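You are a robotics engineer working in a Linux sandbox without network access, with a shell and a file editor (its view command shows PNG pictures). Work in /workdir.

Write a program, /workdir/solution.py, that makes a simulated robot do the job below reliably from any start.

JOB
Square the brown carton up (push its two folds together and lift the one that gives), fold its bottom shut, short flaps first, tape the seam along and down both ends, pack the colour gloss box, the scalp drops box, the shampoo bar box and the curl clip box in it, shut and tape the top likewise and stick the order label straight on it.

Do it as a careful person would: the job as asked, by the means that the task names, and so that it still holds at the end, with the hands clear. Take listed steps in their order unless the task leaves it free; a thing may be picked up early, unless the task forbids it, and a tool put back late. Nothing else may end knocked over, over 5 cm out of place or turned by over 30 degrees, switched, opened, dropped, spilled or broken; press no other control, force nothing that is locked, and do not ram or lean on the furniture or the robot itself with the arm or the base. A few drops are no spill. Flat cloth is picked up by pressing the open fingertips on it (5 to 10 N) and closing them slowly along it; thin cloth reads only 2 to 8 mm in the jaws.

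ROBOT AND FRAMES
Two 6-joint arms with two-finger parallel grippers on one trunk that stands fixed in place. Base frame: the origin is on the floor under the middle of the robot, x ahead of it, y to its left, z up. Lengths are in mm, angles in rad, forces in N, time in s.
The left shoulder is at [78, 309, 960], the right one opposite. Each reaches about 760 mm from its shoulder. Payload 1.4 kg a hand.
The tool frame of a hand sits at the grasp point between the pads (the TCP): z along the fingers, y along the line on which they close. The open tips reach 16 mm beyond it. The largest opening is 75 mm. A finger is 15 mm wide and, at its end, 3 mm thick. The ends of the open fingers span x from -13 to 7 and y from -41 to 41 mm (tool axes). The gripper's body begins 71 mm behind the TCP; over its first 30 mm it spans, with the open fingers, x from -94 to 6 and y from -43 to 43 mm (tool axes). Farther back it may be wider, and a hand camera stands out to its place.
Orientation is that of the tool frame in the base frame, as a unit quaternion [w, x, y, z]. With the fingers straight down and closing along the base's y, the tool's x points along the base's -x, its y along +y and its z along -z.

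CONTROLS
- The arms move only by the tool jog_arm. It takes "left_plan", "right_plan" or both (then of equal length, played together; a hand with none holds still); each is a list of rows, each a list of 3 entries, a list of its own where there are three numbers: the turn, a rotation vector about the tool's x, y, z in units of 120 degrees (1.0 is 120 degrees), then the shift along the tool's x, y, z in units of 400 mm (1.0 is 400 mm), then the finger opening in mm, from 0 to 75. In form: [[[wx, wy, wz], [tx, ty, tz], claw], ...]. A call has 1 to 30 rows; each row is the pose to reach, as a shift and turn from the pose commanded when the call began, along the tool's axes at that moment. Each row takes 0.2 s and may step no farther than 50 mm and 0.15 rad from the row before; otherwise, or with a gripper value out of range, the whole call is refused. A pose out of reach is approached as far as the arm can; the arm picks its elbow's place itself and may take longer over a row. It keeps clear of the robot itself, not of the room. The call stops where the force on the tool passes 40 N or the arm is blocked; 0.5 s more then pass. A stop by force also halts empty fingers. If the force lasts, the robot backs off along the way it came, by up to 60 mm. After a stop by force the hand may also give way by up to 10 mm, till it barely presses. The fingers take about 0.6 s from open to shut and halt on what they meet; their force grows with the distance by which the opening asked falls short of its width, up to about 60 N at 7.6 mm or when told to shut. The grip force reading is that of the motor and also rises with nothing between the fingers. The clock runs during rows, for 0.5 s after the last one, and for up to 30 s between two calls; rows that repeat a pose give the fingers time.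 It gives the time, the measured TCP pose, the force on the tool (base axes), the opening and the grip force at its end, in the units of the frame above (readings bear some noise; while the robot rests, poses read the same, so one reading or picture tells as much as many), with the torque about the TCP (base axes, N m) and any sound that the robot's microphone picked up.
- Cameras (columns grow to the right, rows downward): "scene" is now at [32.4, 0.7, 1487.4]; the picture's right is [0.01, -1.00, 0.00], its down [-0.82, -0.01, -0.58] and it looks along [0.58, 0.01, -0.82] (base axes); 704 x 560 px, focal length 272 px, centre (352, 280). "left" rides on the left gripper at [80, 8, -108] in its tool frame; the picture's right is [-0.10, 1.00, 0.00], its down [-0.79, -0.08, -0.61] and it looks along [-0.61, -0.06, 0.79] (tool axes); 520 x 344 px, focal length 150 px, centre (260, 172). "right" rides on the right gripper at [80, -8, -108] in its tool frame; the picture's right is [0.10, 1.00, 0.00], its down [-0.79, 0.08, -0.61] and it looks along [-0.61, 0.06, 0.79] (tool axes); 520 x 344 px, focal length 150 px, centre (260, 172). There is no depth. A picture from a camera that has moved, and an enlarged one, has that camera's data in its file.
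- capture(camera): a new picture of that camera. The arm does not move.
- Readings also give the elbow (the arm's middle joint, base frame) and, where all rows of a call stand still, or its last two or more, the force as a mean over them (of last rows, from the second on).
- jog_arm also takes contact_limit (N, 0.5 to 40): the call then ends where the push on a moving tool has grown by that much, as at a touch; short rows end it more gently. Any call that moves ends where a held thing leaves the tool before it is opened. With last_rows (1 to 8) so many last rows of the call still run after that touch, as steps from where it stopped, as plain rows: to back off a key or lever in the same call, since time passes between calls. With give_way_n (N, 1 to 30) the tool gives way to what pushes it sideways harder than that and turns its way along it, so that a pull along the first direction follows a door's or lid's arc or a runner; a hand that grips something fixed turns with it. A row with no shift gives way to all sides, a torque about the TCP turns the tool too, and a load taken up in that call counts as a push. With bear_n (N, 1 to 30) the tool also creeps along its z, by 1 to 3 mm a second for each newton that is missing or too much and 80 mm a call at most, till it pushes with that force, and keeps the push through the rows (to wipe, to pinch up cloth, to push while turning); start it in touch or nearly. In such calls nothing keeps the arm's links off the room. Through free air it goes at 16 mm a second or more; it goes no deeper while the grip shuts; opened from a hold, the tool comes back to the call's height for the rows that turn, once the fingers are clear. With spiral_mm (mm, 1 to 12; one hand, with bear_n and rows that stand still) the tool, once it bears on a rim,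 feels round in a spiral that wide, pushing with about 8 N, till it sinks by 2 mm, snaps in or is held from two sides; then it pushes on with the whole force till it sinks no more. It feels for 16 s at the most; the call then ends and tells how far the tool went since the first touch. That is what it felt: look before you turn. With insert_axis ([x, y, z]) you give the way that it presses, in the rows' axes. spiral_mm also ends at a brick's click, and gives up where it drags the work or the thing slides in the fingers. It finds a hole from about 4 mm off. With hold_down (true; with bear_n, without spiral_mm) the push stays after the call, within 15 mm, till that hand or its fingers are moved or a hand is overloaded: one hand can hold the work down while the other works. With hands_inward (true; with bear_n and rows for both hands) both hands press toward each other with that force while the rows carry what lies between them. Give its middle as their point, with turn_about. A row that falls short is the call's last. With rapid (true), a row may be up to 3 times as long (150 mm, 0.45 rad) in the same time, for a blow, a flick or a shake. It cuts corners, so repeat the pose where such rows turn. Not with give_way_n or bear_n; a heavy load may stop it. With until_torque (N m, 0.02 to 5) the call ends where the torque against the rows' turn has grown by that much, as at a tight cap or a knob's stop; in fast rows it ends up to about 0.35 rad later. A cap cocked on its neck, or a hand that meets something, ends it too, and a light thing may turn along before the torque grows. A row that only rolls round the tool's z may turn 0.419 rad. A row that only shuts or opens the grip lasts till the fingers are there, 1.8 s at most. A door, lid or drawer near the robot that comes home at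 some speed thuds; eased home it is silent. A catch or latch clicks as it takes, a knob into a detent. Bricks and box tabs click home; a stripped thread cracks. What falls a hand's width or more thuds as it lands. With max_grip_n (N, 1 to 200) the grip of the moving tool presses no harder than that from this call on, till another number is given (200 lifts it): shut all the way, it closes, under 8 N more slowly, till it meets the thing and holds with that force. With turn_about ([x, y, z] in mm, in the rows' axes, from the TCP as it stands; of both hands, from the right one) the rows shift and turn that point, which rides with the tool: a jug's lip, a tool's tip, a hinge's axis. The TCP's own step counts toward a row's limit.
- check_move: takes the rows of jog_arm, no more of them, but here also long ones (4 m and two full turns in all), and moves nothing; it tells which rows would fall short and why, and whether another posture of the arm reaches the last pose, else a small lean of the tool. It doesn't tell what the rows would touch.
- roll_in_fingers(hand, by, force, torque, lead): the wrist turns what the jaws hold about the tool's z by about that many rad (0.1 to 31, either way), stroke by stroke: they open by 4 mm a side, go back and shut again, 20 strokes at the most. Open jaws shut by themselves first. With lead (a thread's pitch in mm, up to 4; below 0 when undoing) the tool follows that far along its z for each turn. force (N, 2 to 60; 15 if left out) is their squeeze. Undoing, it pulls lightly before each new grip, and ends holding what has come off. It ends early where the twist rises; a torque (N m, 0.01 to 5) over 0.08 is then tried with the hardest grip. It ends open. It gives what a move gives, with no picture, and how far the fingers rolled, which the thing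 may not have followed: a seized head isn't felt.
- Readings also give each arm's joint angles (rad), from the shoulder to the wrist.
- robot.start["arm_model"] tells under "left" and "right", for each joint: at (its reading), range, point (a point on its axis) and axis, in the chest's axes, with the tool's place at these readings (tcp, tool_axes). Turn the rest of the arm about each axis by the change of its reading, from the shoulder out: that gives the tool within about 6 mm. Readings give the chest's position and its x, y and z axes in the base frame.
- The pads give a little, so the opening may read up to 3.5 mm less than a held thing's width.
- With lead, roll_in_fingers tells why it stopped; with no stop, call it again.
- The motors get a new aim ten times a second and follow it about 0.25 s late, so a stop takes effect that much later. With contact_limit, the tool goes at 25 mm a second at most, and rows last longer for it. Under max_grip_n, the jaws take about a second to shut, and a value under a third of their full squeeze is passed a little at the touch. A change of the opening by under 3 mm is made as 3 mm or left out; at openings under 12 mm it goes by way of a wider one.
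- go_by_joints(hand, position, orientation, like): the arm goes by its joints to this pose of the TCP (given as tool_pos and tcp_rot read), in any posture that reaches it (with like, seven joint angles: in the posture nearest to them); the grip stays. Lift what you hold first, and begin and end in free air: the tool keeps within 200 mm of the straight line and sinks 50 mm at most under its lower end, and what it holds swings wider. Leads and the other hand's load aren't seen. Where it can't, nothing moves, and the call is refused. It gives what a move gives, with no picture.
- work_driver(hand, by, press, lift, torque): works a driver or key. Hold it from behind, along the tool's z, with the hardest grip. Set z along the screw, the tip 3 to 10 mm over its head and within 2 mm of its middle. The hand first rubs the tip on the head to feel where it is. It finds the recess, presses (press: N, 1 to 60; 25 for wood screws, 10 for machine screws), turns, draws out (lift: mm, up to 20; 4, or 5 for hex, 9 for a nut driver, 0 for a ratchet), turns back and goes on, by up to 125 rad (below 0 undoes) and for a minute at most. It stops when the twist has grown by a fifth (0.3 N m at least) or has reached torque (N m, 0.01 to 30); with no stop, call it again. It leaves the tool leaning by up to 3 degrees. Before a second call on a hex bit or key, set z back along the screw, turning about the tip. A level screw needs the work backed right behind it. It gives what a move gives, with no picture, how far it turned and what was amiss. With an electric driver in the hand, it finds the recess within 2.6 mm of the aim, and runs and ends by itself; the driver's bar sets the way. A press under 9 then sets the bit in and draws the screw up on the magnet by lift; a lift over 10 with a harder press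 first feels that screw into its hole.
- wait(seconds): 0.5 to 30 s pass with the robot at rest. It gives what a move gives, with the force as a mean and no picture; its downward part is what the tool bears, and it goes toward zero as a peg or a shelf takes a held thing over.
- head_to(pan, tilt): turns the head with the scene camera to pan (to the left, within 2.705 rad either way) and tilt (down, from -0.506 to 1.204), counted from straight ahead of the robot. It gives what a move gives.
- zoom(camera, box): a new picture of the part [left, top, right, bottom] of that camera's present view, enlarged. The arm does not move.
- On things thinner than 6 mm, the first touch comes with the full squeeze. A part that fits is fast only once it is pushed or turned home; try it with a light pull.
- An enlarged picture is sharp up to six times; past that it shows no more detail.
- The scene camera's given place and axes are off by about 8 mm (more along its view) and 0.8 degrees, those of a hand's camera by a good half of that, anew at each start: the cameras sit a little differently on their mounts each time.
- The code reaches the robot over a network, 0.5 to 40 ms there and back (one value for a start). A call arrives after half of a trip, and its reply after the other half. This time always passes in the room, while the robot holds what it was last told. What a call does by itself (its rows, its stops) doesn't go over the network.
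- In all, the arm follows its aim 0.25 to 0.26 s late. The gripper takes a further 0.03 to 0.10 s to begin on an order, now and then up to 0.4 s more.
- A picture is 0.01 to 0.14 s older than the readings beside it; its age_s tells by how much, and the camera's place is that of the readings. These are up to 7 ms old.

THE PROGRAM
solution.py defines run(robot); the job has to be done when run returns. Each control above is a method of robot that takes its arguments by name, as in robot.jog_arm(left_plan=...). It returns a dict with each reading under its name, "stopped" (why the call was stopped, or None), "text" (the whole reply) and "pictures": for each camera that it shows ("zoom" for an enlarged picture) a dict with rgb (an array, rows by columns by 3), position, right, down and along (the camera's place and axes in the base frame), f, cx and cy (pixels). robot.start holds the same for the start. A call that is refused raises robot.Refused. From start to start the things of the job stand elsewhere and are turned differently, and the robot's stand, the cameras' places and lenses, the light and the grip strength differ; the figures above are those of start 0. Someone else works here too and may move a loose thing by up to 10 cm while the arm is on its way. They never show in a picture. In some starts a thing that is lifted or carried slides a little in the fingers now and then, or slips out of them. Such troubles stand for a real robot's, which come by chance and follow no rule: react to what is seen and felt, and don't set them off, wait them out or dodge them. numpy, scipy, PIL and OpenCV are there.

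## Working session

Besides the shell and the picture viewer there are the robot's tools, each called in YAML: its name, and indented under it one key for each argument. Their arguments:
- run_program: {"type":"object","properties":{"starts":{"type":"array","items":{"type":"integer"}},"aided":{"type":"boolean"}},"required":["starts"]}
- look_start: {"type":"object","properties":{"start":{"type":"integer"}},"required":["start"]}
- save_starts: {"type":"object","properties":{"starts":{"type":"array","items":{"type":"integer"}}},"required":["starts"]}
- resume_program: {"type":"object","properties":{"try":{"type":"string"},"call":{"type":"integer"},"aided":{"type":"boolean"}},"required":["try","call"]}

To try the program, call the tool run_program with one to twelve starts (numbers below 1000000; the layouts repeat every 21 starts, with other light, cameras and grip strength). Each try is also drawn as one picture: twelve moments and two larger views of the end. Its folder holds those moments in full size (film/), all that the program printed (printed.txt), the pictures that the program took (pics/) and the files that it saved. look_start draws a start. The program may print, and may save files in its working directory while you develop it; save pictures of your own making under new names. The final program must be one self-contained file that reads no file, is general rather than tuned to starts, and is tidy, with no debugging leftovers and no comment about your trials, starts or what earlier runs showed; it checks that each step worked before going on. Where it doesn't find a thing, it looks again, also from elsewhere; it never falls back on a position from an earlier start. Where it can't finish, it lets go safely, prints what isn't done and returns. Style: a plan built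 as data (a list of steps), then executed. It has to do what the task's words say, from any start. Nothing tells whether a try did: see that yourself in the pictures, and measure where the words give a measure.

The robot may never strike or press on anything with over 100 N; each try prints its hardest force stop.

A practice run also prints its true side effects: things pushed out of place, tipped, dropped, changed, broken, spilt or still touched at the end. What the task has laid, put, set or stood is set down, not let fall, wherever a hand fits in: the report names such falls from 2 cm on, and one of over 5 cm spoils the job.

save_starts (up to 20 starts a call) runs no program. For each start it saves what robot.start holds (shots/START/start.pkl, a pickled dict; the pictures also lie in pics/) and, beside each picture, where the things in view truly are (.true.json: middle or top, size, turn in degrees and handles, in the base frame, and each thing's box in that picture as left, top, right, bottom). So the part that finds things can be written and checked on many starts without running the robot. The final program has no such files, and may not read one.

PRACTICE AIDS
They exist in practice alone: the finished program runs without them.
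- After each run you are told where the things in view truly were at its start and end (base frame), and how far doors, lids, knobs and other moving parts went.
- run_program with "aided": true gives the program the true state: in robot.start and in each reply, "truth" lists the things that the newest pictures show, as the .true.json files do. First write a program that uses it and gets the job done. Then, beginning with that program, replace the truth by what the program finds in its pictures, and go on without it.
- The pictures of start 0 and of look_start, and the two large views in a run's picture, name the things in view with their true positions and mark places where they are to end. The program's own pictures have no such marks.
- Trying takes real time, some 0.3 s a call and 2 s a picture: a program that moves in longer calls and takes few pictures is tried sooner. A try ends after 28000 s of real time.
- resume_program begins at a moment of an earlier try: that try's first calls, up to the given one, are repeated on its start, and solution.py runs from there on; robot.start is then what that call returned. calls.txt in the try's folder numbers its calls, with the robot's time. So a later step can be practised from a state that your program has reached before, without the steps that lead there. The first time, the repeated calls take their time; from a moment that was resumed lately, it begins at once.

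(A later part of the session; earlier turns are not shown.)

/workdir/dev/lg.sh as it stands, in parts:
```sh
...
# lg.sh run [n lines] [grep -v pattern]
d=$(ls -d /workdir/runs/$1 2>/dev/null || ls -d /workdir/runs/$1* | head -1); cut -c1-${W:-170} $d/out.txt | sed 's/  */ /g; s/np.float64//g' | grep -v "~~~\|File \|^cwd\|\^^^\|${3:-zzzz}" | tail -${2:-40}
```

```bash
cd /workdir && g() { awk "/== $2 done/{p=1} p{print}" runs/089_start$1/out.txt | sed 's/  */ /g; s/np.float64//g'; }; echo 30; g 30 long | grep "TRUE\|MISH" | cut -c1-70 | head -9; echo 21; g 21 survey | grep "draw\|carry\|slid\|press\|confirm" | cut -c1-120 | sed -n 14,32p; for k in 26 27 29; do echo $k; g $k tshort | grep -B4 "MISHAP tlong" | cut -c1-175; done
```

```text
30
 TRUE #489 [ 378.9 -150.4 861.4] psi=95.1 ang=87.8 rb=89 fb=53 up=[-2.
 TRUE #493 [ 378.9 -150.4 861.4] psi=95.1 ang=87.8 rb=89 fb=53 up=[-2.
 TRUE #504 [ 412.1 -141.5 861.9] psi=94.6 ang=92.4 lb=91 rb=89 bb=53 f
 TRUE #515 [ 414. -140.5 862. ] psi=93.8 ang=92.4 lb=91 rb=89 bb=53 fb
 TRUE #526 [ 415.8 -140.5 862. ] psi=93.2 ang=92.4 lb=91 rb=89 bb=53 f
 TRUE #538 [ 416.9 -141.2 862. ] psi=93.1 ang=92.4 lb=91 rb=89 bb=53 f
 TRUE #550 [ 418.5 -138.7 862. ] psi=92.4 ang=92.4 lb=91 rb=89 bb=53 f
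 TRUE #560 [ 418.1 -138.5 862. ] psi=92.5 ang=92.4 lb=91 rb=89 bb=53 f
 TRUE #571 [ 418.8 -137.5 862. ] psi=92.4 ang=92.4 lb=91 rb=89 bb=53 f
21
 confirm [585.9 -2.4 7.2] 1.36
draw near curl clip box [585.9 -2.4 752.5] [-21.9 44.9 0. ]
 press #184 t=335.8 r tip=[591.7 -13.3 765.9] e=[-1.7 -1.9 -0.2] re=[-0.3 0.3 0.1] w=0.0
 slid #185 t=338.3 r tip=[576.5 26. 766.6] e=[ 4.6 -7.2 0.4] re=[-1.4 -0.8 -1. ] w=0.0
 confirm [573.9 34.4 8.6] 1.37
draw near curl clip box [573.9 34.4 752.5] [-8.7 49.2 0. ]
 press #197 t=362.4 l tip=[581.7 24.9 770.2] e=[1.7 0. 3.2] re=[0. 0.1 0.1] w=0.0
 slid #198 t=364.9 l tip=[572.4 72.4 772.6] e=[ 1.1 -1.7 5.5] re=[-0.5 -0.2 0.2] w=0.0
 confirm [566.5 80.7 9.4] 1.34
 confirm [465.8 214.9 6.3] 1.12
 confirm [ 625.1 207.1 -100.4] 1.02
 confirm [556.8 305.6 91.2] 1.04
 confirm [566.5 80.7 9.4] 1.33
draw near curl clip box [566.5 80.7 752.5] [-8.7 49.2 0. ]
 press #222 t=395.6 l tip=[569.5 71.3 768.5] e=[-1.2 0.2 2.9] re=[-0.6 0.5 -0.1] w=0.0
 slid #223 t=398.1 l tip=[564.5 108.9 770.3] e=[ 2.2 -10.9 4.7] re=[-2.6 -0.6 -0.3] w=0.0
 confirm [562.2 122.1 10. ] 1.39
draw near curl clip box [562.2 122.1 752.5] [-21.9 44.9 0. ]
 press #232 t=410.3 l tip=[568.9 113.7 769.8] e=[-0.9 -0.7 4. ] re=[-0.2 0.1 -0.1] w=0.0
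26
aim 0.6 [('l', 1.0, [0.83, -0.26, -0.5], [-0.54, -0.6, -0.59]), ('r', (0.6), [0.2, 0.35, -0.91], [-0.46, -0.79, -0.41])]
fold {'left': (('front', 1), (50.0)), 'right': (('left', 1), (30.0))}
 !! reach left 0.01
 STOP 903 stopped in row 30 (left hand): the arm was blocked; the commanded pose is now the measured one
MISHAP tlong a hand has run into something or lost its hold # 903
27
 TEXT 988 right hand out of reach, approached as far as the arm can: row 1 (row 1: the arm would meet the other arm; short by 35.0 mm and 0.105 rad)
 TEXT 989 right hand out of reach, approached as far as the arm can: row 1 (row 1: the arm would meet the other arm; short by 29.0 mm and 0.087 rad)
 TEXT 990 right hand out of reach, approached as far as the arm can: row 2 (row 2: the arm would meet the other arm; short by 17.0 mm and 0.052 rad)
 STOP 991 stopped in row 3 (right hand): the force on the tool passed its limit at 40 N (the readings are from after the stop); the commanded pose is now the measured one
MISHAP tlong a hand has run into something or lost its hold # 991
29
 TEXT 1444 left hand out of reach, approached as far as the arm can: row 1 (row 1: the arm would meet the other arm; short by 22.0 mm and 0.052 rad)
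 TEXT 1444 right hand out of reach, approached as far as the arm can: row 1 (row 1: the arm would meet the other arm; short by 32.0 mm and 0.087 rad)
 TEXT 1445 right hand out of reach, approached as far as the arm can: row 1 (row 1: the arm would meet the other arm; short by 42.0 mm and 0.122 rad)
 STOP 1446 stopped in row 3 (right hand): the force on the tool passed its limit at 51 N (the readings are from after the stop); the commanded pose is now the measured one
MISHAP tlong a hand has run into something or lost its hold # 1446
```

```bash
cd /workdir && ls && wc -l src/*.py dev/*.py && cat dev/mk.sh && cat dev/x21.py && cat dev/harness.py
```

```text
__pycache__
dev
old
pics
runs
shots
solution.py
src
start0
v
   191 src/10_geometry.py
   474 src/20_arms.py
    94 src/30_things.py
   208 src/40_eyes.py
   241 src/45_fit.py
   234 src/60_job.py
    71 src/62_survey.py
   259 src/64_carry.py
   277 src/70_carton.py
   188 src/72_flaps.py
   119 src/74_tape.py
    33 src/76_pack.py
   141 src/78_label.py
    79 src/80_plan.py
    54 dev/cal.py
    35 dev/cal2.py
    61 dev/cal3.py
    27 dev/cal4.py
    35 dev/cal5.py
    28 dev/cal6.py
    55 dev/cal7.py
    10 dev/cases.py
   318 dev/core.py
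    26 dev/cset.py
    54 dev/data.py
    50 dev/design.py
    17 dev/e1.py
    21 dev/e10.py
    16 dev/e11.py
    24 dev/e12.py
    24 dev/e13.py
    20 dev/e13b.py
    29 dev/e14.py
    14 dev/e2.py
    23 dev/e3.py
    28 dev/e4.py
    23 dev/e5.py
    29 dev/e6.py
    24 dev/e7.py
    20 dev/e8.py
    34 dev/e9.py
    59 dev/fake.py
    34 dev/fit.py
   207 dev/harness.py
    33 dev/ik.py
     2 dev/imp.py
    23 dev/kin.py
    24 dev/lay.py
    25 dev/layouts.py
   138 dev/lib0.py
     8 dev/mont.py
    21 dev/reach.py
    24 dev/reach2.py
    22 dev/replay.py
    30 dev/resurvey.py
     6 dev/sub.py
    25 dev/vis.py
     1 dev/x0.py
     3 dev/x1.py
    18 dev/x10.py
    24 dev/x11.py
    10 dev/x12.py
    24 dev/x13.py
    38 dev/x14.py
    22 dev/x15.py
     3 dev/x16.py
    11 dev/x17.py
    29 dev/x18.py
    31 dev/x19.py
    23 dev/x2.py
     4 dev/x20.py
     3 dev/x21.py
    12 dev/x22.py
    14 dev/x23.py
    32 dev/x24.py
    27 dev/x3.py
     3 dev/x4.py
     3 dev/x5.py
    14 dev/x6.py
     3 dev/x7.py
    23 dev/x8.py
    42 dev/x9.py
    12 dev/xlabel.py
     3 dev/xlay.py
     9 dev/xp.py
  4830 total
#!/bin/bash
# mk.sh experiment.py [run step] : solution.py = src/* + harness + experiment (+ the state after that step of that run)
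cd /workdir
cat src/[1-8]*.py dev/harness.py $1 > solution.py
if [ -n "$2" ]; then d=$(ls -d runs/$2*); read n s < $d/state_$3.txt; echo "STATE='$s'" >> solution.py; echo "resume $(basename $d) call $n: $(grep "^$n " $d/calls.txt)"; fi
python3 -m py_compile solution.py; date
STEPS=[('survey',survey),('room',make_room),('square',square_up),('stand',stand_up),('short',fold_short,BOTTOM),('long',fold_long,BOTTOM),
 ('tape1',tape,BOTTOM),('tape2',tape,BOTTOM),('upright',turn_upright)]+[(n.split()[0],pack,n) for n in BOXES]+[('tshort',fold_short,TOP),('tlong',fold_long,TOP),('tape3',tape,TOP),('tape4',tape,TOP),('lay',lay_label),('press',press_label),('gunback',return_gun)]
RETRY=True

# ================================================================ development harness
import pickle, base64, time, traceback, json
np.set_printoptions(precision=1, suppress=True, linewidth=200)


def log(*a):
    with open('out.txt', 'a') as f: print(*a, file=f)


class Proxy:
    def __init__(self, robot, n=0):
        self.r, self.n, self.start, self.Refused = robot, n, robot.start, robot.Refused
        self.truth = robot.start.get('truth'); self.read = {k: list(map(float, np.atleast_1d(v))) for k, v in robot.start.items() if k.startswith(('left_', 'right_'))}
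    def __getattr__(self, name):
        f = getattr(self.r, name)
        def call(**k):
            self.n += 1
            out = f(**k)
            if 'left_tool_pos' in out: self.read = {k: list(map(float, np.atleast_1d(v))) for k, v in out.items() if k.startswith(('left_', 'right_'))}
            if name in ('capture', 'zoom'):
                self.truth = out.get('truth')
                with open('truth.jsonl', 'a') as g: g.write(json.dumps(dict(n=self.n, call=name, args=k, read=self.read, truth=self.truth)) + '\n')
            if out.get('stopped'): log('  STOP', self.n, out['stopped'])
            for line in out.get('text', '').split('\n'):
                if name != 'check_move' and any(w in line for w in ('leant', 'would meet', 'thud', 'click', 'crack', 'sound')): log('  TEXT', self.n, line[:200])
            return out
        return call
    def __reduce__(self): return (dict, ())


_move = Body.move
def move(self, left=None, right=None, tag='', **k):
    for h, ws in (('left', left), ('right', right)):
        if ws is not None:
            last = self.arms[h].goal; m = 9
            for w in ws if isinstance(ws, list) else [ws]:
                last = w.after(last); m = min(m, self.arms[h].margin(last))
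            if m < 0.04: log('  !! reach', tag, h, round(m, 2))
    ok = _move(self, left, right, **k)
    if tag:
        for h, ws in (('left', left), ('right', right)):
            a = self.arms[h]
            if ws is not None: log(f"  {tag} #{self.robot.n} t={self.last['t']} {h[0]} tip={a.tip} e={a.p - a.goal.p} re={np.degrees(rotvec(a.R @ a.goal.R.T))} w={a.width}")
    for h, ws in (('left', left), ('right', right)):
        a = self.arms[h]
        if ws is not None and not a.goal.force.any() and a.miss()[0] > (4.5 if k.get('exact') else 22):
            log(f"  ?? {tag} #{self.robot.n} {h[0]} e={a.p - a.goal.p} p={a.p} q={a.q.round(2).tolist()} dq={np.degrees(a.solve(a.goal) - a.q)} cmd={np.degrees(a.command - a.reading)} apart={apart(*[b.spheres(b.q, b.goal.grip) for b in self.arms.values()]):.0f} trunk={gaps(a.spheres(a.q, a.goal.grip), TRUNK).min():.0f}")
    return ok
Body.move = move


_nodes = Router.nodes
def nodes(self):
    out = _nodes(self)
    if out is None: log('  no route', self.arm.hand, [(int(g.argmin()), round(float(g.min()))) for _, g in self.ends], len(self.retreats(self.start)), len(self.retreats(self.end)), self.start.round(2).tolist(), self.end.round(2).tolist())
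    return out
Router.nodes = nodes


def project(pic, X):
    d = np.asarray(X, float) - pic["position"]
    z = d @ pic["along"]
    return np.stack([pic["cx"] + pic["f"] * (d @ pic["right"]) / z, pic["cy"] + pic["f"] * (d @ pic["down"]) / z], -1)


def peek(job, X, size, cam='scene'):
    """zoom picture round X"""
    robot = job.body.robot
    if cam != 'scene' or getattr(job, '_scene', None) is None:
        base = robot.capture(camera=cam)['pictures'][cam]
        base = dict(base, shape=base['rgb'].shape, rgb=None)
        if cam == 'scene': job._scene = base
    else: base = job._scene
    u, v = project(base, X); H, W = base['shape'][:2]
    w = min(W, size * base['f'] / ((np.array(X) - base['position']) @ base['along'])); h = w * H / W
    u = np.clip(u, w / 2, W - w / 2); v = np.clip(v, h / 2, H - h / 2)
    return robot.zoom(camera=cam, box=[int(u - w / 2), int(v - h / 2), int(u + w / 2), int(v + h / 2)])['pictures']['zoom']


def true_carton(truth, prior):
    T = {t['name'].replace('brown carton', '').strip(): t for t in truth if t['name'].startswith('brown carton')}
    c = replace(prior, flaps=dict(prior.flaps))
    for w in ('right', 'left', 'back'):
        if w + ' wall' in T: c.angle = T[w + ' wall']['now'] if w != 'back' else 180 - T['back wall']['now']
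    for (w, e) in c.flaps:
        k = f"{w} {'top' if e > 0 else 'bottom'} flap"
        if k in T: c.flaps[w, e] = T[k]['now']
    def at(x): return replace(c, centre=c.centre + x[:3], axes=Rotation.from_rotvec(x[3:] / 100).as_matrix() @ c.axes)
    def res(x):
        m = at(x); r = [x * 0.01]
        for w in WALLS:
            k = '' if w == 'front' else w + ' wall'
            if k in T: r.append(m.wall(w).centre - T[k]['centre'])
            for e in (-1, 1):
                k = f"{w} {'top' if e > 0 else 'bottom'} flap"
                if k in T: r.append(m.hinge(w, e)[0] - T[k]['pivot'])
        return np.concatenate(r)
    s = optimize.least_squares(res, np.zeros(6))
    return at(s.x), float(np.abs(s.fun).max()), T


def brief(c):
    return f"{c.centre} psi={c.yaw:.1f} ang={c.angle:.1f} " + ' '.join(f"{w[0]}{'bt'[e > 0]}={a:.0f}" for (w, e), a in c.flaps.items() if abs(a) > 2)


def see(job, tag='', size=620, snap=True):
    if snap: peek(job, job.carton.centre, size)
    if not job.body.robot.truth: return
    c, err, T = true_carton(job.body.robot.truth, job.carton)
    up = c.axes[:, np.argmax(np.abs(c.axes[2]))]; up = up * np.sign(up[2])
    log(f"  TRUE {tag} #{job.body.robot.n} {c.centre} psi={c.yaw:.1f} ang={c.angle:.1f} " + ' '.join(f"{k[0]}{k.split()[1][0]}={t['now']:.0f}" for k, t in T.items() if 'flap' in k and abs(t['now']) > 2) + f" up={(up[:2]*57.3)} n={len(T)}")


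_fit_carton = fit_carton
SCORES = []
def fit_carton(job, *a, **k):
    c, score = _fit_carton(job, *a, **k); SCORES.append(round(score, 2))
    return c, score


_measure = measure
def measure(job, *a, **k):
    was = job.carton; SCORES.clear()
    try: c = _measure(job, *a, **k)
    except Failed: log('  unseen', SCORES); see(job, snap=False); raise
    log(f"  seen #{job.body.robot.n} {brief(c)} s={SCORES} moved={c.centre[:2] - was.centre[:2]} {wrap(c.yaw - was.yaw):.1f}")
    see(job, snap=False)
    return c


def seat_truth(job, seat):
    t = truth_of(job, job.held.name)
    if t: log('      true', t, 'est', job.body.arms[job.held.hand].tool.bears(seat).centre, 'was', job.body.arms[job.held.hand].tool.bears(job.held.seat).centre)


def truth_of(job, name):
    t = [t for t in job.body.robot.truth or [] if t['name'] == {GUN: 'red tape gun'}.get(name, name)]
    return t and (t[0]['centre'], t[0]['yaw'], t[0]['tilt'])


def recorded(name):
    f = globals()[name]
    def g(job, *a, **k):
        if isinstance(job.body.robot.r, object) and hasattr(job.body.robot.r, 'zoom'):
            last = job.body.last; job.body.last = {k: v for k, v in last.items() if k not in ('pictures', 'truth', 'arm_model', 'text')}
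            with open('cases.txt', 'a') as out: out.write(base64.b64encode(pickle.dumps((name, job.body.robot.n, freeze((job, a, k))))).decode() + '\n')
            job.body.last = last
        return f(job, *a, **k)
    globals()[name] = g


for _name in ('measure', 'find', 'seen_from', 'reseat'): recorded(_name)


def run(robot):
    g = globals()
    first = 0
    log('cwd', __import__('os').getcwd(), sorted(robot.start)[:30])
    if g.get('STATE'):
        first, n, job = pickle.loads(base64.b64decode(STATE))
        job = thaw(job); job.body.robot = Proxy(robot, n)
    else:
        job = Job(Proxy(robot))
    names = [s[0] for s in STEPS]
    if isinstance(first, str): first = names.index(first) + 1
    for name, step, *args in STEPS[first:]:
        t0 = time.process_time()
        try:
            if not g.get('RETRY'): step(job, *args)
            elif not attempt(job, Step(name, step, tuple(args))): print('failed in', name); return
        except Exception:
            log(traceback.format_exc()[-700:]); print('failed in', name); return
        log(f"== {name} done #{job.body.robot.n} t={job.body.last['t']} cpu={time.process_time() - t0:.1f}")
        job.body.last = {k: v for k, v in job.body.last.items() if k not in ('pictures', 'truth', 'arm_model')}
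        with open(f'state_{name}.txt', 'w') as f:
            f.write(f"{job.body.robot.n} " + base64.b64encode(pickle.dumps((name, job.body.robot.n, freeze(job)))).decode())


def freeze(o):
    if isinstance(o, Proxy): return None
    if isinstance(o, Eyes): return ('__obj__', 'Eyes', freeze(dict(mounts=o.mounts, whole={k: replace(p, rgb=p.rgb.shape, hidden=None) for k, p in o.whole.items()})))
    if isinstance(o, np.ndarray): return ('__array__', o.tolist(), o.shape, str(o.dtype))
    if isinstance(o, dict): return {k: freeze(v) for k, v in o.items()}
    if isinstance(o, list): return [freeze(v) for v in o]
    if isinstance(o, tuple): return tuple(freeze(v) for v in o)
    if isinstance(o, np.generic): return o.item()
    if isinstance(o, type({}.keys())): return list(o)
    if type(o).__name__ in globals() and hasattr(o, '__dict__'): return ('__obj__', type(o).__name__, freeze(vars(o)))
    return o


def thaw(o):
    if isinstance(o, tuple) and o and isinstance(o[0], str) and o[0] == '__array__': return np.array(o[1], o[3]).reshape(o[2])
    if isinstance(o, tuple) and o and isinstance(o[0], str) and o[0] == '__obj__':
        x = object.__new__(globals()[o[1]]); x.__dict__.update(thaw(o[2]))
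        if isinstance(x, Picture): x.rgb = np.zeros(x.rgb, np.uint8)
        if isinstance(x, Job) and hasattr(x, 'eyes'): x.eyes.body = x.body
        if isinstance(x, Body): x.left, x.right = x.arms['left'], x.arms['right']
        return x
    if isinstance(o, dict): return {k: thaw(v) for k, v in o.items()}
    if isinstance(o, list): return [thaw(v) for v in o]
    if isinstance(o, tuple): return tuple(thaw(v) for v in o)
    return o
```

```bash
cd /workdir && cat src/10_geometry.py src/20_arms.py
```

```text
"""Makes up a flat carton, packs four boxes in it, tapes it shut and labels it.

Lengths are in mm, forces in N, and angles in degrees except those of the joints.
"""
from contextlib import suppress
from dataclasses import dataclass, field, replace
from functools import cached_property, lru_cache
from itertools import combinations, product

import cv2
import numpy as np
from scipy import ndimage, optimize, sparse
from scipy.spatial.transform import Rotation

# ---------------------------------------------------------------- geometry

EX, EY, EZ = np.eye(3)
ZERO = np.zeros(3)


class Failed(Exception):
    """A step did not come out as it should."""


class Crowded(Failed):
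    """An arm has no room for its move."""


def vec(*values):
    return np.array(values, float)


def grid(*ranges):
    return [vec(*values) for values in product(*(np.arange(*limits) for limits in ranges))]


def norm(v):
    return float(np.linalg.norm(v))


def unit(v):
    return np.asarray(v, float) / norm(v)


def sin(degrees):
    return np.sin(np.radians(degrees))


def cos(degrees):
    return np.cos(np.radians(degrees))


def heading(degrees):
    return vec(cos(degrees), sin(degrees), 0)


def azimuth(v):
    return float(np.degrees(np.arctan2(v[1], v[0])))


def wrap(degrees, period=360):
    return (degrees + period / 2) % period - period / 2


def level(v):
    return vec(v[0], v[1], 0)


def rot(axis, degrees):
    return Rotation.from_rotvec(unit(axis) * np.radians(degrees)).as_matrix()


def rotvec(R):
    return Rotation.from_matrix(R).as_rotvec()


def turned(v):
    return Rotation.from_rotvec(v).as_matrix()


def frame(z, x=None, y=None):
    """Axes with the given z, and x or y as near to the given one as can be."""
    z = unit(z)
    if x is None:
        x = np.cross(y, z)
    x = unit(x - z * (z @ x))
    return np.column_stack([x, np.cross(z, x), z])


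@dataclass
class Solid:
    """A box in space: its middle, its axes as columns, and its size along them."""
    centre: np.ndarray
    axes: np.ndarray
    size: np.ndarray

    def at(self, x, y, z):
        return self.centre + self.axes @ vec(x, y, z)

    @property
    def yaw(self):
        return azimuth(self.axes[:, 0])

    def bears(self, part):
        """A solid given in this one's axes, as it is in space."""
        return replace(part, centre=self.at(*part.centre), axes=self.axes @ part.axes)

    def local(self, other):
        """A solid as it is in this one's axes."""
        return replace(other, centre=(other.centre - self.centre) @ self.axes, axes=self.axes.T @ other.axes)

    def moved(self, shift, twist=0.0):
        return replace(self, centre=self.centre + shift, axes=rot(EZ, twist) @ self.axes)

    def corners(self):
        return self.centre + np.array(list(product((-0.5, 0.5), repeat=3))) * self.size @ self.axes.T

    def edges(self, eye=None):
        """The two ends of each edge, in its own axes."""
        corners = np.array(list(product((-0.5, 0.5), repeat=3))) * self.size
        return np.array([(corners[i], corners[i | bit]) for bit in (4, 2, 1) for i in range(8) if not i & bit])

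    def slabs(self):
        """The normals of its pairs of faces, and their distances from the middle."""
        return self.axes.T, self.size / 2

    def outline(self):
        """Points along the edges, as spheres of no size."""
        points = np.concatenate([np.linspace(a, b, int(norm(b - a) / 20) + 2) for a, b in Solid.edges(self)])
        return np.column_stack([self.centre + points @ self.axes.T, np.zeros(len(points))])

    def hides(self, eye, points):
        normals, halves = self.slabs()
        start, run = normals @ (eye - self.centre), (points - eye) @ normals.T + 1e-9
        crossings = np.sort([(side * np.maximum(halves - 0.3, 0) - start) / run for side in (-1, 1)], axis=0)
        return crossings[0].max(1).clip(0) < crossings[1].min(1).clip(None, 1)


class Drum(Solid):
    """A cylinder along its z."""

    def edges(self, eye=EX):
        """Its rims, and its two flanks as they show from the eye."""
        local, (radius, _, half) = (eye - self.centre) @ self.axes, self.size / 2
        spread = np.degrees(np.arccos(min(radius / max(norm(local[:2]), 1), 1)))
        flanks = [[radius * heading(azimuth(local) + side * spread) + z * EZ for z in (-half, half)] for side in (-1, 1)]
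        return np.array(flanks + [[radius * heading(a + b) + z * EZ for b in (-6, 6)] for a in range(0, 360, 12) for z in (-half, half)])

    def slabs(self):
        normals = np.array([EZ] + [heading(a) for a in range(0, 180, 20)])
        return normals @ self.axes.T, np.r_[self.size[2], np.full(9, 0.98 * self.size[0])] / 2


def place_of(thing):
    return vec(*thing.centre[:2], thing.yaw)


def standing(x, y, floor, yaw, size):
    return Solid(vec(x, y, floor + size[2] / 2), rot(EZ, yaw), vec(*size))


def gaps(spheres, solids):
    """Distance of each sphere (x, y, z, radius) from the nearest of the solids."""
    centres, axes, sizes = (np.array([getattr(s, k) for s in solids]) for k in ("centre", "axes", "size"))
    d = np.abs((spheres[None, :, :3] - centres[:, None]) @ axes) - sizes[:, None] / 2
    return (np.linalg.norm(np.maximum(d, 0), axis=2) + np.minimum(d.max(2), 0)).min(0) - spheres[:, 3]


def clearance(solids, others):
    return float(gaps(np.vstack([solid.outline() for solid in solids]), others).min())


def best_of(options, checks, enough=np.inf):
    """The best of some (cost, option) pairs, and its ease: the least that its checks give, 1 at most. An option is worth its ease less its cost.

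    The checks are drawn one by one, and no more of them once the option cannot win; the first option that is easy enough ends the search.
    """
    best, easy, worth = None, -np.inf, -np.inf
    for cost, option in sorted(options, key=lambda pair: pair[0]):
        if 1 - cost <= worth or easy >= enough:
            break
        ease = 1.0
        for value in checks(option):
            ease = min(ease, value)
            if ease - cost <= worth:
                break
        else:
            best, easy, worth = option, ease, ease - cost
    return best, easy


# ---------------------------------------------------------------- the arms

SIDE = {"left": 1, "right": -1}
OTHER = {"left": "right", "right": "left"}
DOWN = np.diag([-1.0, 1.0, -1.0])
LOW = vec(-2.583, -1.536, 0.30, -1.536, 0.035, -2.059)
HIGH = vec(3.019, 2.059, 3.054, 1.536, 3.107, 2.059)
STIFFNESS = vec(80, 80, 80, 10, 10, 10)
FRICTION = np.radians([0.42, 1.3, 1.3, 1.4, 1.0, 0.7])
SAG = np.radians([0.04, 0.06, 0.06, 0.5, 0.9, 0.9])
UPPER_ARM, FOREARM, FOREARM_RISE = 264.0, np.hypot(245, 60), np.arctan2(60, 245)
STRETCH = 515.0
TIP = 16.0
OPEN = 75.0


def shoulder_of(hand):
    return vec(60, 300 * SIDE[hand], 960)


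def inverse(hand, p, R):
    """Joint angles for a tool pose, or for the nearest one to which the arm stretches."""
    s = SIDE[hand]
    z = R[:, 2]
    w = p - 166.3 * z - 44 * R[:, 0] - shoulder_of(hand)
    yaw = np.arctan2(w[1], w[0])
    out, across = vec(np.cos(yaw), np.sin(yaw), 0), vec(-np.sin(yaw), np.cos(yaw), 0)
    pitch = np.arctan2(-z[2], z @ out)
    r, h = np.hypot(w[0], w[1]) - 20 - 74 * np.cos(pitch), w[2] + 74 * np.sin(pitch)
    r, h = vec(r, h) * min(1, STRETCH / np.hypot(r, h))
    span = np.hypot(r, h)
    shoulder = np.arctan2(r, h) - np.arccos(np.clip((UPPER_ARM**2 + span**2 - FOREARM**2) / (2 * UPPER_ARM * span), -1, 1))
    fore = FOREARM_RISE - np.arctan2(h - UPPER_ARM * np.cos(shoulder), r - UPPER_ARM * np.sin(shoulder))
    elbow = fore - shoulder + np.pi / 2
    x0 = -np.sin(pitch) * out - np.cos(pitch) * EZ
    roll = np.arctan2(-R[:, 1] @ x0, R[:, 0] @ x0)
    return vec(-s * yaw, shoulder, elbow, pitch - fore, np.pi / 2 + s * np.arcsin(np.clip(z @ across, -1, 1)), -s * roll)


def turn_about(axis, angle):
    R, i, j = np.eye(3), (axis + 1) % 3, (axis + 2) % 3
    R[i, i] = R[j, j] = np.cos(angle)
    R[j, i] = np.sin(angle)
    R[i, j] = -R[j, i]
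    return R


def chain(hand, q):
    """Tool position and axes, and a point on and the direction of each joint's axis."""
    s = SIDE[hand]
    R0 = turn_about(2, -s * q[0])
    R1 = R0 @ turn_about(1, q[1])
    R2 = R1 @ turn_about(1, q[2] - np.pi / 2)
    R3 = R2 @ turn_about(1, q[3])
    R4 = R3 @ turn_about(2, s * (q[4] - np.pi / 2))
    R5 = R4 @ turn_about(0, -s * q[5])
    base = shoulder_of(hand)
    shoulder = base + 20 * R0[:, 0]
    elbow = shoulder + UPPER_ARM * R1[:, 2]
    wrist = elbow + R2 @ vec(245, 0, 60)
    hub = wrist + 74 * R3[:, 0]
    tcp = hub + R5 @ vec(166.3, 0, -44)
    axes = np.array([-s * EZ, R0[:, 1], R0[:, 1], R0[:, 1], s * R3[:, 2], -s * R4[:, 0]])
    return tcp, np.column_stack([-R5[:, 2], R5[:, 1], R5[:, 0]]), np.array([base, shoulder, elbow, wrist, hub, hub]), axes


def jacobian(hand, q):
    tcp, _, points, axes = chain(hand, q)
    return np.vstack([np.cross(axes, tcp - points).T / 1000, axes.T])


def droop(hand, q):
    """How far the gears, behind the readings, give way to the arm's own weight."""
    tcp, R, points, axes = chain(hand, q)
    centres = [*(points[1:4] + points[2:5]) / 2, tcp + R @ vec(-40, 0, -110)]
    torque = np.zeros(6)
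    for centre, weight, joints in zip(centres, (12.8, 9.8, 4.4, 7.4), (2, 3, 4, 6)):
        torque[:joints] += (axes * np.cross((centre - points) / 1000, -weight * EZ)).sum(1)[:joints]
    return SAG * torque


@dataclass
class Way:
    """A waypoint: TCP position, tool axes, opening, and the force and torque to exert there. None keeps the last."""
    p: np.ndarray = None
    R: np.ndarray = None
    grip: float = None
    force: np.ndarray = None
    torque: np.ndarray = None

    def after(self, last):
        return replace(last, **{k: v for k, v in vars(self).items() if v is not None})

    def toward(self, other, f):
        R = self.R @ Rotation.from_rotvec(rotvec(self.R.T @ other.R) * f).as_matrix()
        return Way(self.p + f * (other.p - self.p), R, other.grip,
                   self.force + f * (other.force - self.force), self.torque + f * (other.torque - self.torque))

    def moved(self, shift, force=None):
        return replace(self, p=self.p + shift, force=self.force if force is None else force)

    @property
    def tip(self):
        return self.p + TIP * self.R[:, 2]


def tip_at(point, R, grip=0.0, force=ZERO):
    return Way(point - TIP * R[:, 2], R, grip, force, np.cross(TIP * R[:, 2], force) / 1000)


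def touching(point, way, R, push=0.0):
    """The shut fingertips' foremost corner on a face, pushing this way into it; a push under 0 is a gap of so many mm."""
    corner = vec(-2.5, 0, 0) + vec(6.5, 3, 0) * np.clip(5 * way @ R, -1, 1)
    return tip_at(point - R @ corner - max(-push, 0) * way, R, force=max(push, 0) * way)


@dataclass
class Load:
    """What a hand holds, in tool axes: its weight, its centre of mass and spheres that wrap it."""
    weight: float = 0.0
    centre: np.ndarray = field(default_factory=lambda: ZERO)
    spheres: np.ndarray = field(default_factory=lambda: np.empty((0, 4)))


@lru_cache(maxsize=None)
def hand_spheres(hand, grip):
    """Spheres that wrap the fingers (from the tips on), the gripper and its camera, in tool axes."""
    finger = [(-3, 2, 11, 6), (-3, 3, 0, 8), (-5, 5, -15, 10), (-6, 7, -34, 12), (-24, 7, -38, 11), (-8, 11, -56, 15), (-34, 11, -58, 15), (-60, 9, -63, 12)]
    fingers = [(x, s * (grip / 2 + y), z, r) for x, y, z, r in finger for s in (1, -1)]
    body = [(x, y, -88, 22) for x in (-76, -44, -12) for y in (-26, 0, 26)]
    motor = [(-44, 0, -125, 36), (-44, 0, -166, 40)]
    camera = [(80, 8 * SIDE[hand], -108, 20), (52, 4 * SIDE[hand], -112, 14), (22, 0, -112, 16)]
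    return np.array(fingers + body + motor + camera, float)


class Arm:
    """One arm's true state, and what its soft joints must be told to get where they should be.

    Apart from what they sag, its true joint angles lie by zero off their readings, and the whole arm by shift off its drawing.
    """

    def __init__(self, hand, reading):
        self.hand, self.zero, self.shift = hand, np.zeros(6), ZERO
        self.sense = np.zeros(6, int)
        self.load = Load()
        self.goal = Way(None, DOWN, OPEN, ZERO, ZERO)
        self.read(reading)
        self.command = self.reading.copy()
        self.relax()

    def relax(self):
        """Aim at where the tool is, with no push, and forget what was learnt about friction."""
        self.goal = Way(self.p, self.R, self.goal.grip, ZERO, ZERO)
        self.band = np.array([-FRICTION, FRICTION])

    def read(self, reading):
        self.reading = np.delete(reading[self.hand + "_joint angles"], 2)
        self.width = reading[self.hand + "_width"]
        q = self.reading + self.zero
        self.q = q + droop(self.hand, q) - SAG * self.effort(self.goal, q)
        self.p, self.R = self.pose(self.q)

    def pose(self, q):
        p, R = chain(self.hand, q)[:2]
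        return p + self.shift, R

    def solve(self, way):
        return inverse(self.hand, way.p - self.shift, way.R)

    def within(self, q, room):
        return np.clip(q, LOW + self.zero + room, HIGH + self.zero - room)

    def margin(self, way):
        """How far the joint nearest to a limit is from it at this waypoint; 50 mm short of full stretch count as a radian."""
        q = self.solve(way)
        span = (UPPER_ARM + FOREARM) * np.cos((q[2] - FOREARM_RISE) / 2)
        return float(min((q - self.zero - LOW).min(), (HIGH + self.zero - q).min(), (STRETCH - 0.5 - span) / 50))

    @property
    def tip(self):
        return self.p + TIP * self.R[:, 2]

    @property
    def tool(self):
        return Solid(self.p, self.R, ZERO)

    def spheres(self, q, grip, loaded=True):
        tcp, R, (_, shoulder, elbow, wrist, hub, _), axes = chain(self.hand, q)
        local = np.vstack([hand_spheres(self.hand, round(grip)), (self.load if loaded else Load()).spheres])
        motor = [(*(wrist + f * (hub - wrist) + 65 * SIDE[self.hand] * axes[4]), 45) for f in (1.15, 0.55)]
        forearm = [(*(wrist + f * (elbow - wrist)), r) for f, r in ((0, 54), (0.25, 46), (0.5, 48), (0.75, 58), (1, 58))]
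        upper_arm = [(*(elbow + f * (shoulder - elbow)), 55) for f in (0.25, 0.5)]
        return np.vstack([np.column_stack([tcp + local[:, :3] @ R.T, local[:, 3]]), motor, forearm, upper_arm]) + np.r_[self.shift, 0]

    def spheres_at(self, way):
        return self.spheres(self.solve(way), way.grip)

    def effort(self, way, q):
        """The joints' torques that bear the load and exert the force wanted."""
        up = self.load.weight * EZ
        return jacobian(self.hand, q).T @ np.r_[way.force + up, way.torque + np.cross(way.R @ self.load.centre / 1000, up)]

    def lead(self, way, q):
        """By how much a command must differ from the true joint angles, were there no friction."""
        return self.effort(way, q) * (1 / STIFFNESS + SAG) - droop(self.hand, q) - self.zero

    def commands(self, ways):
        """Joint commands that lead the waypoints by what friction and force take."""
        at, out = self.q.copy(), []
        for way in ways:
            q = self.solve(way)
            moves = np.abs(q - at) > 0.0015
            self.sense = np.where(moves, np.sign(q - at), self.sense).astype(int)
            at = np.where(moves, q, at)
            friction = np.where(self.sense > 0, self.band[1], np.where(self.sense < 0, self.band[0], 0))
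            out.append(np.clip(at + friction + self.lead(way, q), LOW + 0.015, HIGH - 0.015))
        return out

    def learn(self, before):
        """After a move through free air: take the lag of each joint that slid as its friction."""
        lag = self.command - self.q - self.lead(self.goal, self.q)
        short = (self.solve(self.goal) - self.q) * self.sense > 0
        for j, sense in enumerate(self.sense):
            if sense and (short[j] or abs(self.q[j] - before[j]) > 0.003):
                self.band[int(sense > 0), j] = sense * np.clip(sense * lag[j], 0, 2.2 * FRICTION[j])

    def miss(self):
        return norm(self.p - self.goal.p), np.degrees(norm(rotvec(self.R.T @ self.goal.R)))


def apart(a, b):
    """The gap between two sets of spheres."""
    return float((np.linalg.norm(a[:, None, :3] - b[None, :, :3], axis=2) - a[:, None, 3] - b[None, :, 3]).min())


class Router:
    """Finds a way through free air for one arm, in joint space."""
    STRIDE = 0.06

    def __init__(self, arm, goal, solids, other=None):
        self.arm, self.solids, self.other = arm, solids, other
        self.clear = 28.0
        self.grips = {arm.goal.grip, goal.grip}
        self.start, self.end = arm.solve(arm.goal), arm.solve(goal)
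        self.ends = [(s[:, :3], self.gaps(s)) for s in map(self.spheres, (self.start, self.end))]

    def spheres(self, q):
        return np.vstack([self.arm.spheres(q, grip) for grip in self.grips])

    def gaps(self, spheres):
        gap = gaps(spheres, self.solids)
        if self.other is not None:
            between = np.linalg.norm(spheres[:, None, :3] - self.other[None, :, :3], axis=2) - self.other[None, :, 3]
            gap = np.minimum(gap, between.min(1) - spheres[:, 3] - 15)
        return gap

    def free(self, q):
        """Clear of everything; near either end of the way, by as little as the end itself is."""
        spheres = self.spheres(q)
        need = np.min([gap - 4 + 0.15 * np.linalg.norm(spheres[:, :3] - at, axis=1) for at, gap in self.ends], 0)
        return bool((self.gaps(spheres) >= np.minimum(need, self.clear)).all())

    def line(self, a, b):
        n = int(np.abs(b - a).max() / self.STRIDE) + 1
        return [a + (b - a) * k / n for k in range(1, n + 1)]

    def open(self, *nodes):
        return all(self.free(q) for a, b in zip(nodes, nodes[1:]) for q in self.line(a, b))

    def retreats(self, q):
        """Postures that lie a clear stretch up or back from this one."""
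        p, R = self.arm.pose(q)
        shifts = [d * r for r in (50, 110, 180) for d in (EZ, -R[:, 2], unit(EZ - R[:, 2]))]
        postures = (self.arm.within(self.arm.solve(Way(p + shift, R)), 0.1) for shift in shifts)
        return [q] + [r for r in postures if self.open(q, r)]

    def nodes(self):
        if self.open(self.start, self.end):
            return [self.start, self.end]
        firsts, lasts = self.retreats(self.start), self.retreats(self.end)

        def length(vias):
            return np.abs(np.diff([self.start, *vias, self.end], axis=0)).max(1).sum()

        for vias in sorted(product(firsts, lasts), key=length)[:40]:
            if self.open(*vias):
                return [self.start, *vias, self.end]
        rng = np.random.default_rng(0)
        for spread in np.linspace(0.2, 1.0, 250):
            a, b = firsts[rng.integers(len(firsts))], lasts[rng.integers(len(lasts))]
            via = self.arm.within(a + rng.random() * (b - a) + spread * rng.normal(size=6) * vec(0.7, 0.6, 0.6, 0.8, 0.6, 0.4), 0.1)
            if self.free(via) and self.open(a, via, b):
                return [self.start, a, via, b, self.end]
        return None

    def path(self):
        nodes = self.nodes()
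        if nodes is None:
            self.clear = 10.0
            nodes = self.nodes()
        return nodes and [q for a, b in zip(nodes, nodes[1:]) if norm(b - a) > 1e-6 for q in self.line(a, b)] + [self.end]


class Body:
    """Moves the two arms."""

    def __init__(self, robot):
        self.robot = robot
        self.last = robot.start
        self.arms = {hand: Arm(hand, self.last) for hand in SIDE}
        self.left, self.right = self.arms["left"], self.arms["right"]

    def take(self, reply):
        self.last = reply
        for arm in self.arms.values():
            arm.read(reply)
        return reply

    def spheres(self):
        return np.vstack([arm.spheres(arm.q, arm.width, loaded=False) for arm in self.arms.values()])

    def wait(self, seconds):
        self.take(self.robot.wait(seconds=seconds))

    def play(self, rows, **options):
        """Send joint commands with openings, cut up to suit the limits of a row and of a call."""
        def told(h, q):
            return chain(h, q)[:2]

        poses = {h: [told(h, self.arms[h].command) + (None, self.arms[h].command)] for h in rows}
        for row in zip(*rows.values()):
            parts = 1
            for h, (q, _) in zip(rows, row):
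                (p, R), (p0, R0) = told(h, q), poses[h][-1][:2]
                parts = max(parts, int(norm(p - p0) / 46) + 1, int(norm(rotvec(R0.T @ R)) / 0.14) + 1)
            for h, (q, grip) in zip(rows, row):
                poses[h] += [told(h, part) + (grip, part) for part in np.linspace(poses[h][-1][3], q, parts + 1)[1:]]
        done, total = 0, len(poses[next(iter(rows))]) - 1
        while done < total:
            end = done + 1
            while end < min(done + 30, total) and all(np.trace(ps[done][1].T @ ps[end + 1][1]) > -0.5 for ps in poses.values()):
                end += 1
            plans = {}
            for h, ps in poses.items():
                p0, R0 = ps[done][:2]
                plans[h + "_plan"] = [[(rotvec(R0.T @ R) / np.radians(120)).tolist(), (R0.T @ (p - p0) / 400).tolist(), float(grip)]
                                      for p, R, grip, _ in ps[done + 1:end + 1]]
            reply = self.take(self.robot.jog_arm(**plans, **options))
            cut_short = reply["stopped"] or "out of reach" in reply["text"]
            for h, ps in poses.items():
                self.arms[h].command = self.arms[h].reading.copy() if cut_short else ps[end][3]
            if cut_short:
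                raise Failed("a hand has run into something or lost its hold") if reply["stopped"] else Crowded("the arms are in each other's way")
            done = end

    def move(self, left=None, right=None, step=35, turn=7, hold=0, exact=0, **options):
        """Straight from waypoint to waypoint, by at most step and turn a row; with exact, set right at the end so many times."""
        paths = {}
        for h, ways in (("left", left), ("right", right)):
            if ways is not None:
                paths[h] = [self.arms[h].goal]
                for way in ways if isinstance(ways, list) else [ways]:
                    paths[h].append(way.after(paths[h][-1]))
        fine = {h: [] for h in paths}
        for i in range(1, max(map(len, paths.values()))):
            legs = {h: (path[min(i - 1, len(path) - 1)], path[min(i, len(path) - 1)]) for h, path in paths.items()}
            n = max(int(max(norm(b.p - a.p) / step, np.degrees(norm(rotvec(a.R.T @ b.R))) / turn, norm(b.force - a.force) / 3) - 1e-6) + 1
                    for a, b in legs.values())
            for h, (a, b) in legs.items():
                fine[h] += [a.toward(b, k / n) for k in range(1, n + 1)]
        for _ in range(exact + 1):
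            before, rows = {h: self.arms[h].q.copy() for h in fine}, {}
            for h, ways in fine.items():
                ways = ways + ways[-1:] * max(hold, 2 if exact else 0)
                rows[h] = list(zip(self.arms[h].commands(ways), (way.grip for way in ways)))
                self.arms[h].goal = ways[-1]
            self.play(rows, **options)
            for h in fine:
                if exact and self.arms[h].miss()[0] < 20 and self.arms[h].margin(self.arms[h].goal) > 0.02:
                    self.arms[h].learn(before[h])
            if all(off < 1.5 and turned < 0.7 for off, turned in (self.arms[h].miss() for h in fine)):
                break
            fine = {h: ways[-1:] for h, ways in fine.items()}

    def back_off(self, hand, solids):
        """Up and back from the work, whichever way keeps the hand clearest of it and of the other arm."""
        arm, other = self.arms[hand], self.arms[OTHER[hand]]
        beside = other.spheres_at(other.goal)

        def room(shift):
            ways = [arm.goal.moved(f * shift) for f in (0.15, 0.3, 0.5, 0.75, 1)]
            return sum(np.minimum(gaps(arm.spheres_at(way), solids), 10).sum() + min(apart(arm.spheres_at(way), beside), 45)
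                       + 200 * min(arm.margin(way) - 0.05, 0) for way in ways) + shift[2] / 10

        if gaps(arm.spheres_at(arm.goal), solids).min() < 20 or apart(arm.spheres_at(arm.goal), beside) < 40:
            ways = [way for way in map(unit, grid((-2, 3, 1), (-2, 3, 1), (1, 4, 2))) if way @ arm.R[:, 2] < 0]
            self.move(**{hand: arm.goal.moved(max((70 * way for way in ways), key=room))}, step=12)

    def follow(self, paths, goals, exact):
        """Along paths in joint space, all ending together."""
        n = max(len(path) for path in paths.values()) * 2 // 3 + 1
        ways = {}
        for h, path in paths.items():
            ways[h] = [Way(*self.arms[h].pose(path[int(np.ceil(len(path) * k / n)) - 1]), goals[h].grip if 3 * k > n else None, ZERO, ZERO)
                       for k in range(1, n)] + [goals[h]]
        self.move(**ways, step=46, turn=8)
        for h in paths:
            self.remind(h)
        if any(self.arms[h].miss()[0] > 30 for h in paths):
            raise Failed("an arm was held up on its way")
        if exact:
            self.move(**{h: Way() for h in paths}, exact=exact)

    def remind(self, hand):
        """Give the arm its command as a whole, since rows only tell it how far to go on."""
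        q = self.arms[hand].command
        p, R = chain(hand, q)[:2]
        with suppress(self.robot.Refused):
            self.take(self.robot.go_by_joints(hand=hand, position=p.tolist(), like=np.insert(q, 2, 0).tolist(),
                                              orientation=np.roll(Rotation.from_matrix(R).as_quat(), 1).tolist()))

    def halt(self, hand):
        """Stay where the hand is, and stop pushing."""
        arm = self.arms[hand]
        arm.command = arm.reading.copy()
        self.remind(hand)
        arm.relax()

    def routes(self, solids, goals):
        """The legs that take the hands to their goals, each a path for one hand or, where they stay well apart, for both."""
        if len(goals) == 2:
            paths = {h: Router(self.arms[h], goals[h], solids).path() for h in goals}
            if all(paths.values()) and all(apart(*(self.arms[h].spheres(path[int(f * (len(path) - 1))], goals[h].grip) for h, path in paths.items())) > 70
                                           for f in np.linspace(0, 1, 25)):
                return [paths]
        for order in (list(goals), list(goals)[::-1])[:len(goals)]:
            there, legs = {h: arm.spheres_at(arm.goal) for h, arm in self.arms.items()}, []
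            for h in order:
                legs.append({h: Router(self.arms[h], goals[h], solids, there[OTHER[h]]).path()})
                there[h] = self.arms[h].spheres_at(goals[h])
            if all(path for leg in legs for path in leg.values()):
                return legs
        raise Crowded("no free way for the arm")

    def travel(self, solids, exact=0, **goals):
        """Through free air, round the solids and round each other; hands that are hemmed in back off first."""
        goals = {h: way.after(replace(self.arms[h].goal, force=ZERO, torque=ZERO)) for h, way in goals.items()}
        for last_try in (False, False, True):
            try:
                for paths in self.routes(solids, goals):
                    self.follow(paths, goals, exact)
                return
            except Crowded:
                if last_try:
                    raise
            for hand in goals:
                self.halt(hand)
            for hand in goals:
                with suppress(Crowded):
                    self.back_off(hand, solids)

    def eases(self, hand, stations, snug=False):
        """How comfortably the arm takes these waypoints, each among its solids: 1 with room to spare, 0 at a limit or in touch.

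        The fingertips may touch, and the rest of the fingers needs less room than the hand; in a snug place, hardly any.
        """
        arm = self.arms[hand]
        for way, _ in stations:
            yield arm.margin(way) / 0.3
        for way, solids in stations:
            gap = gaps(arm.spheres(arm.solve(way), way.grip, loaded=False), solids)
            yield min(gap[6:16].min() / 12 + 0.8 * snug, gap[16:].min() / 25)
```

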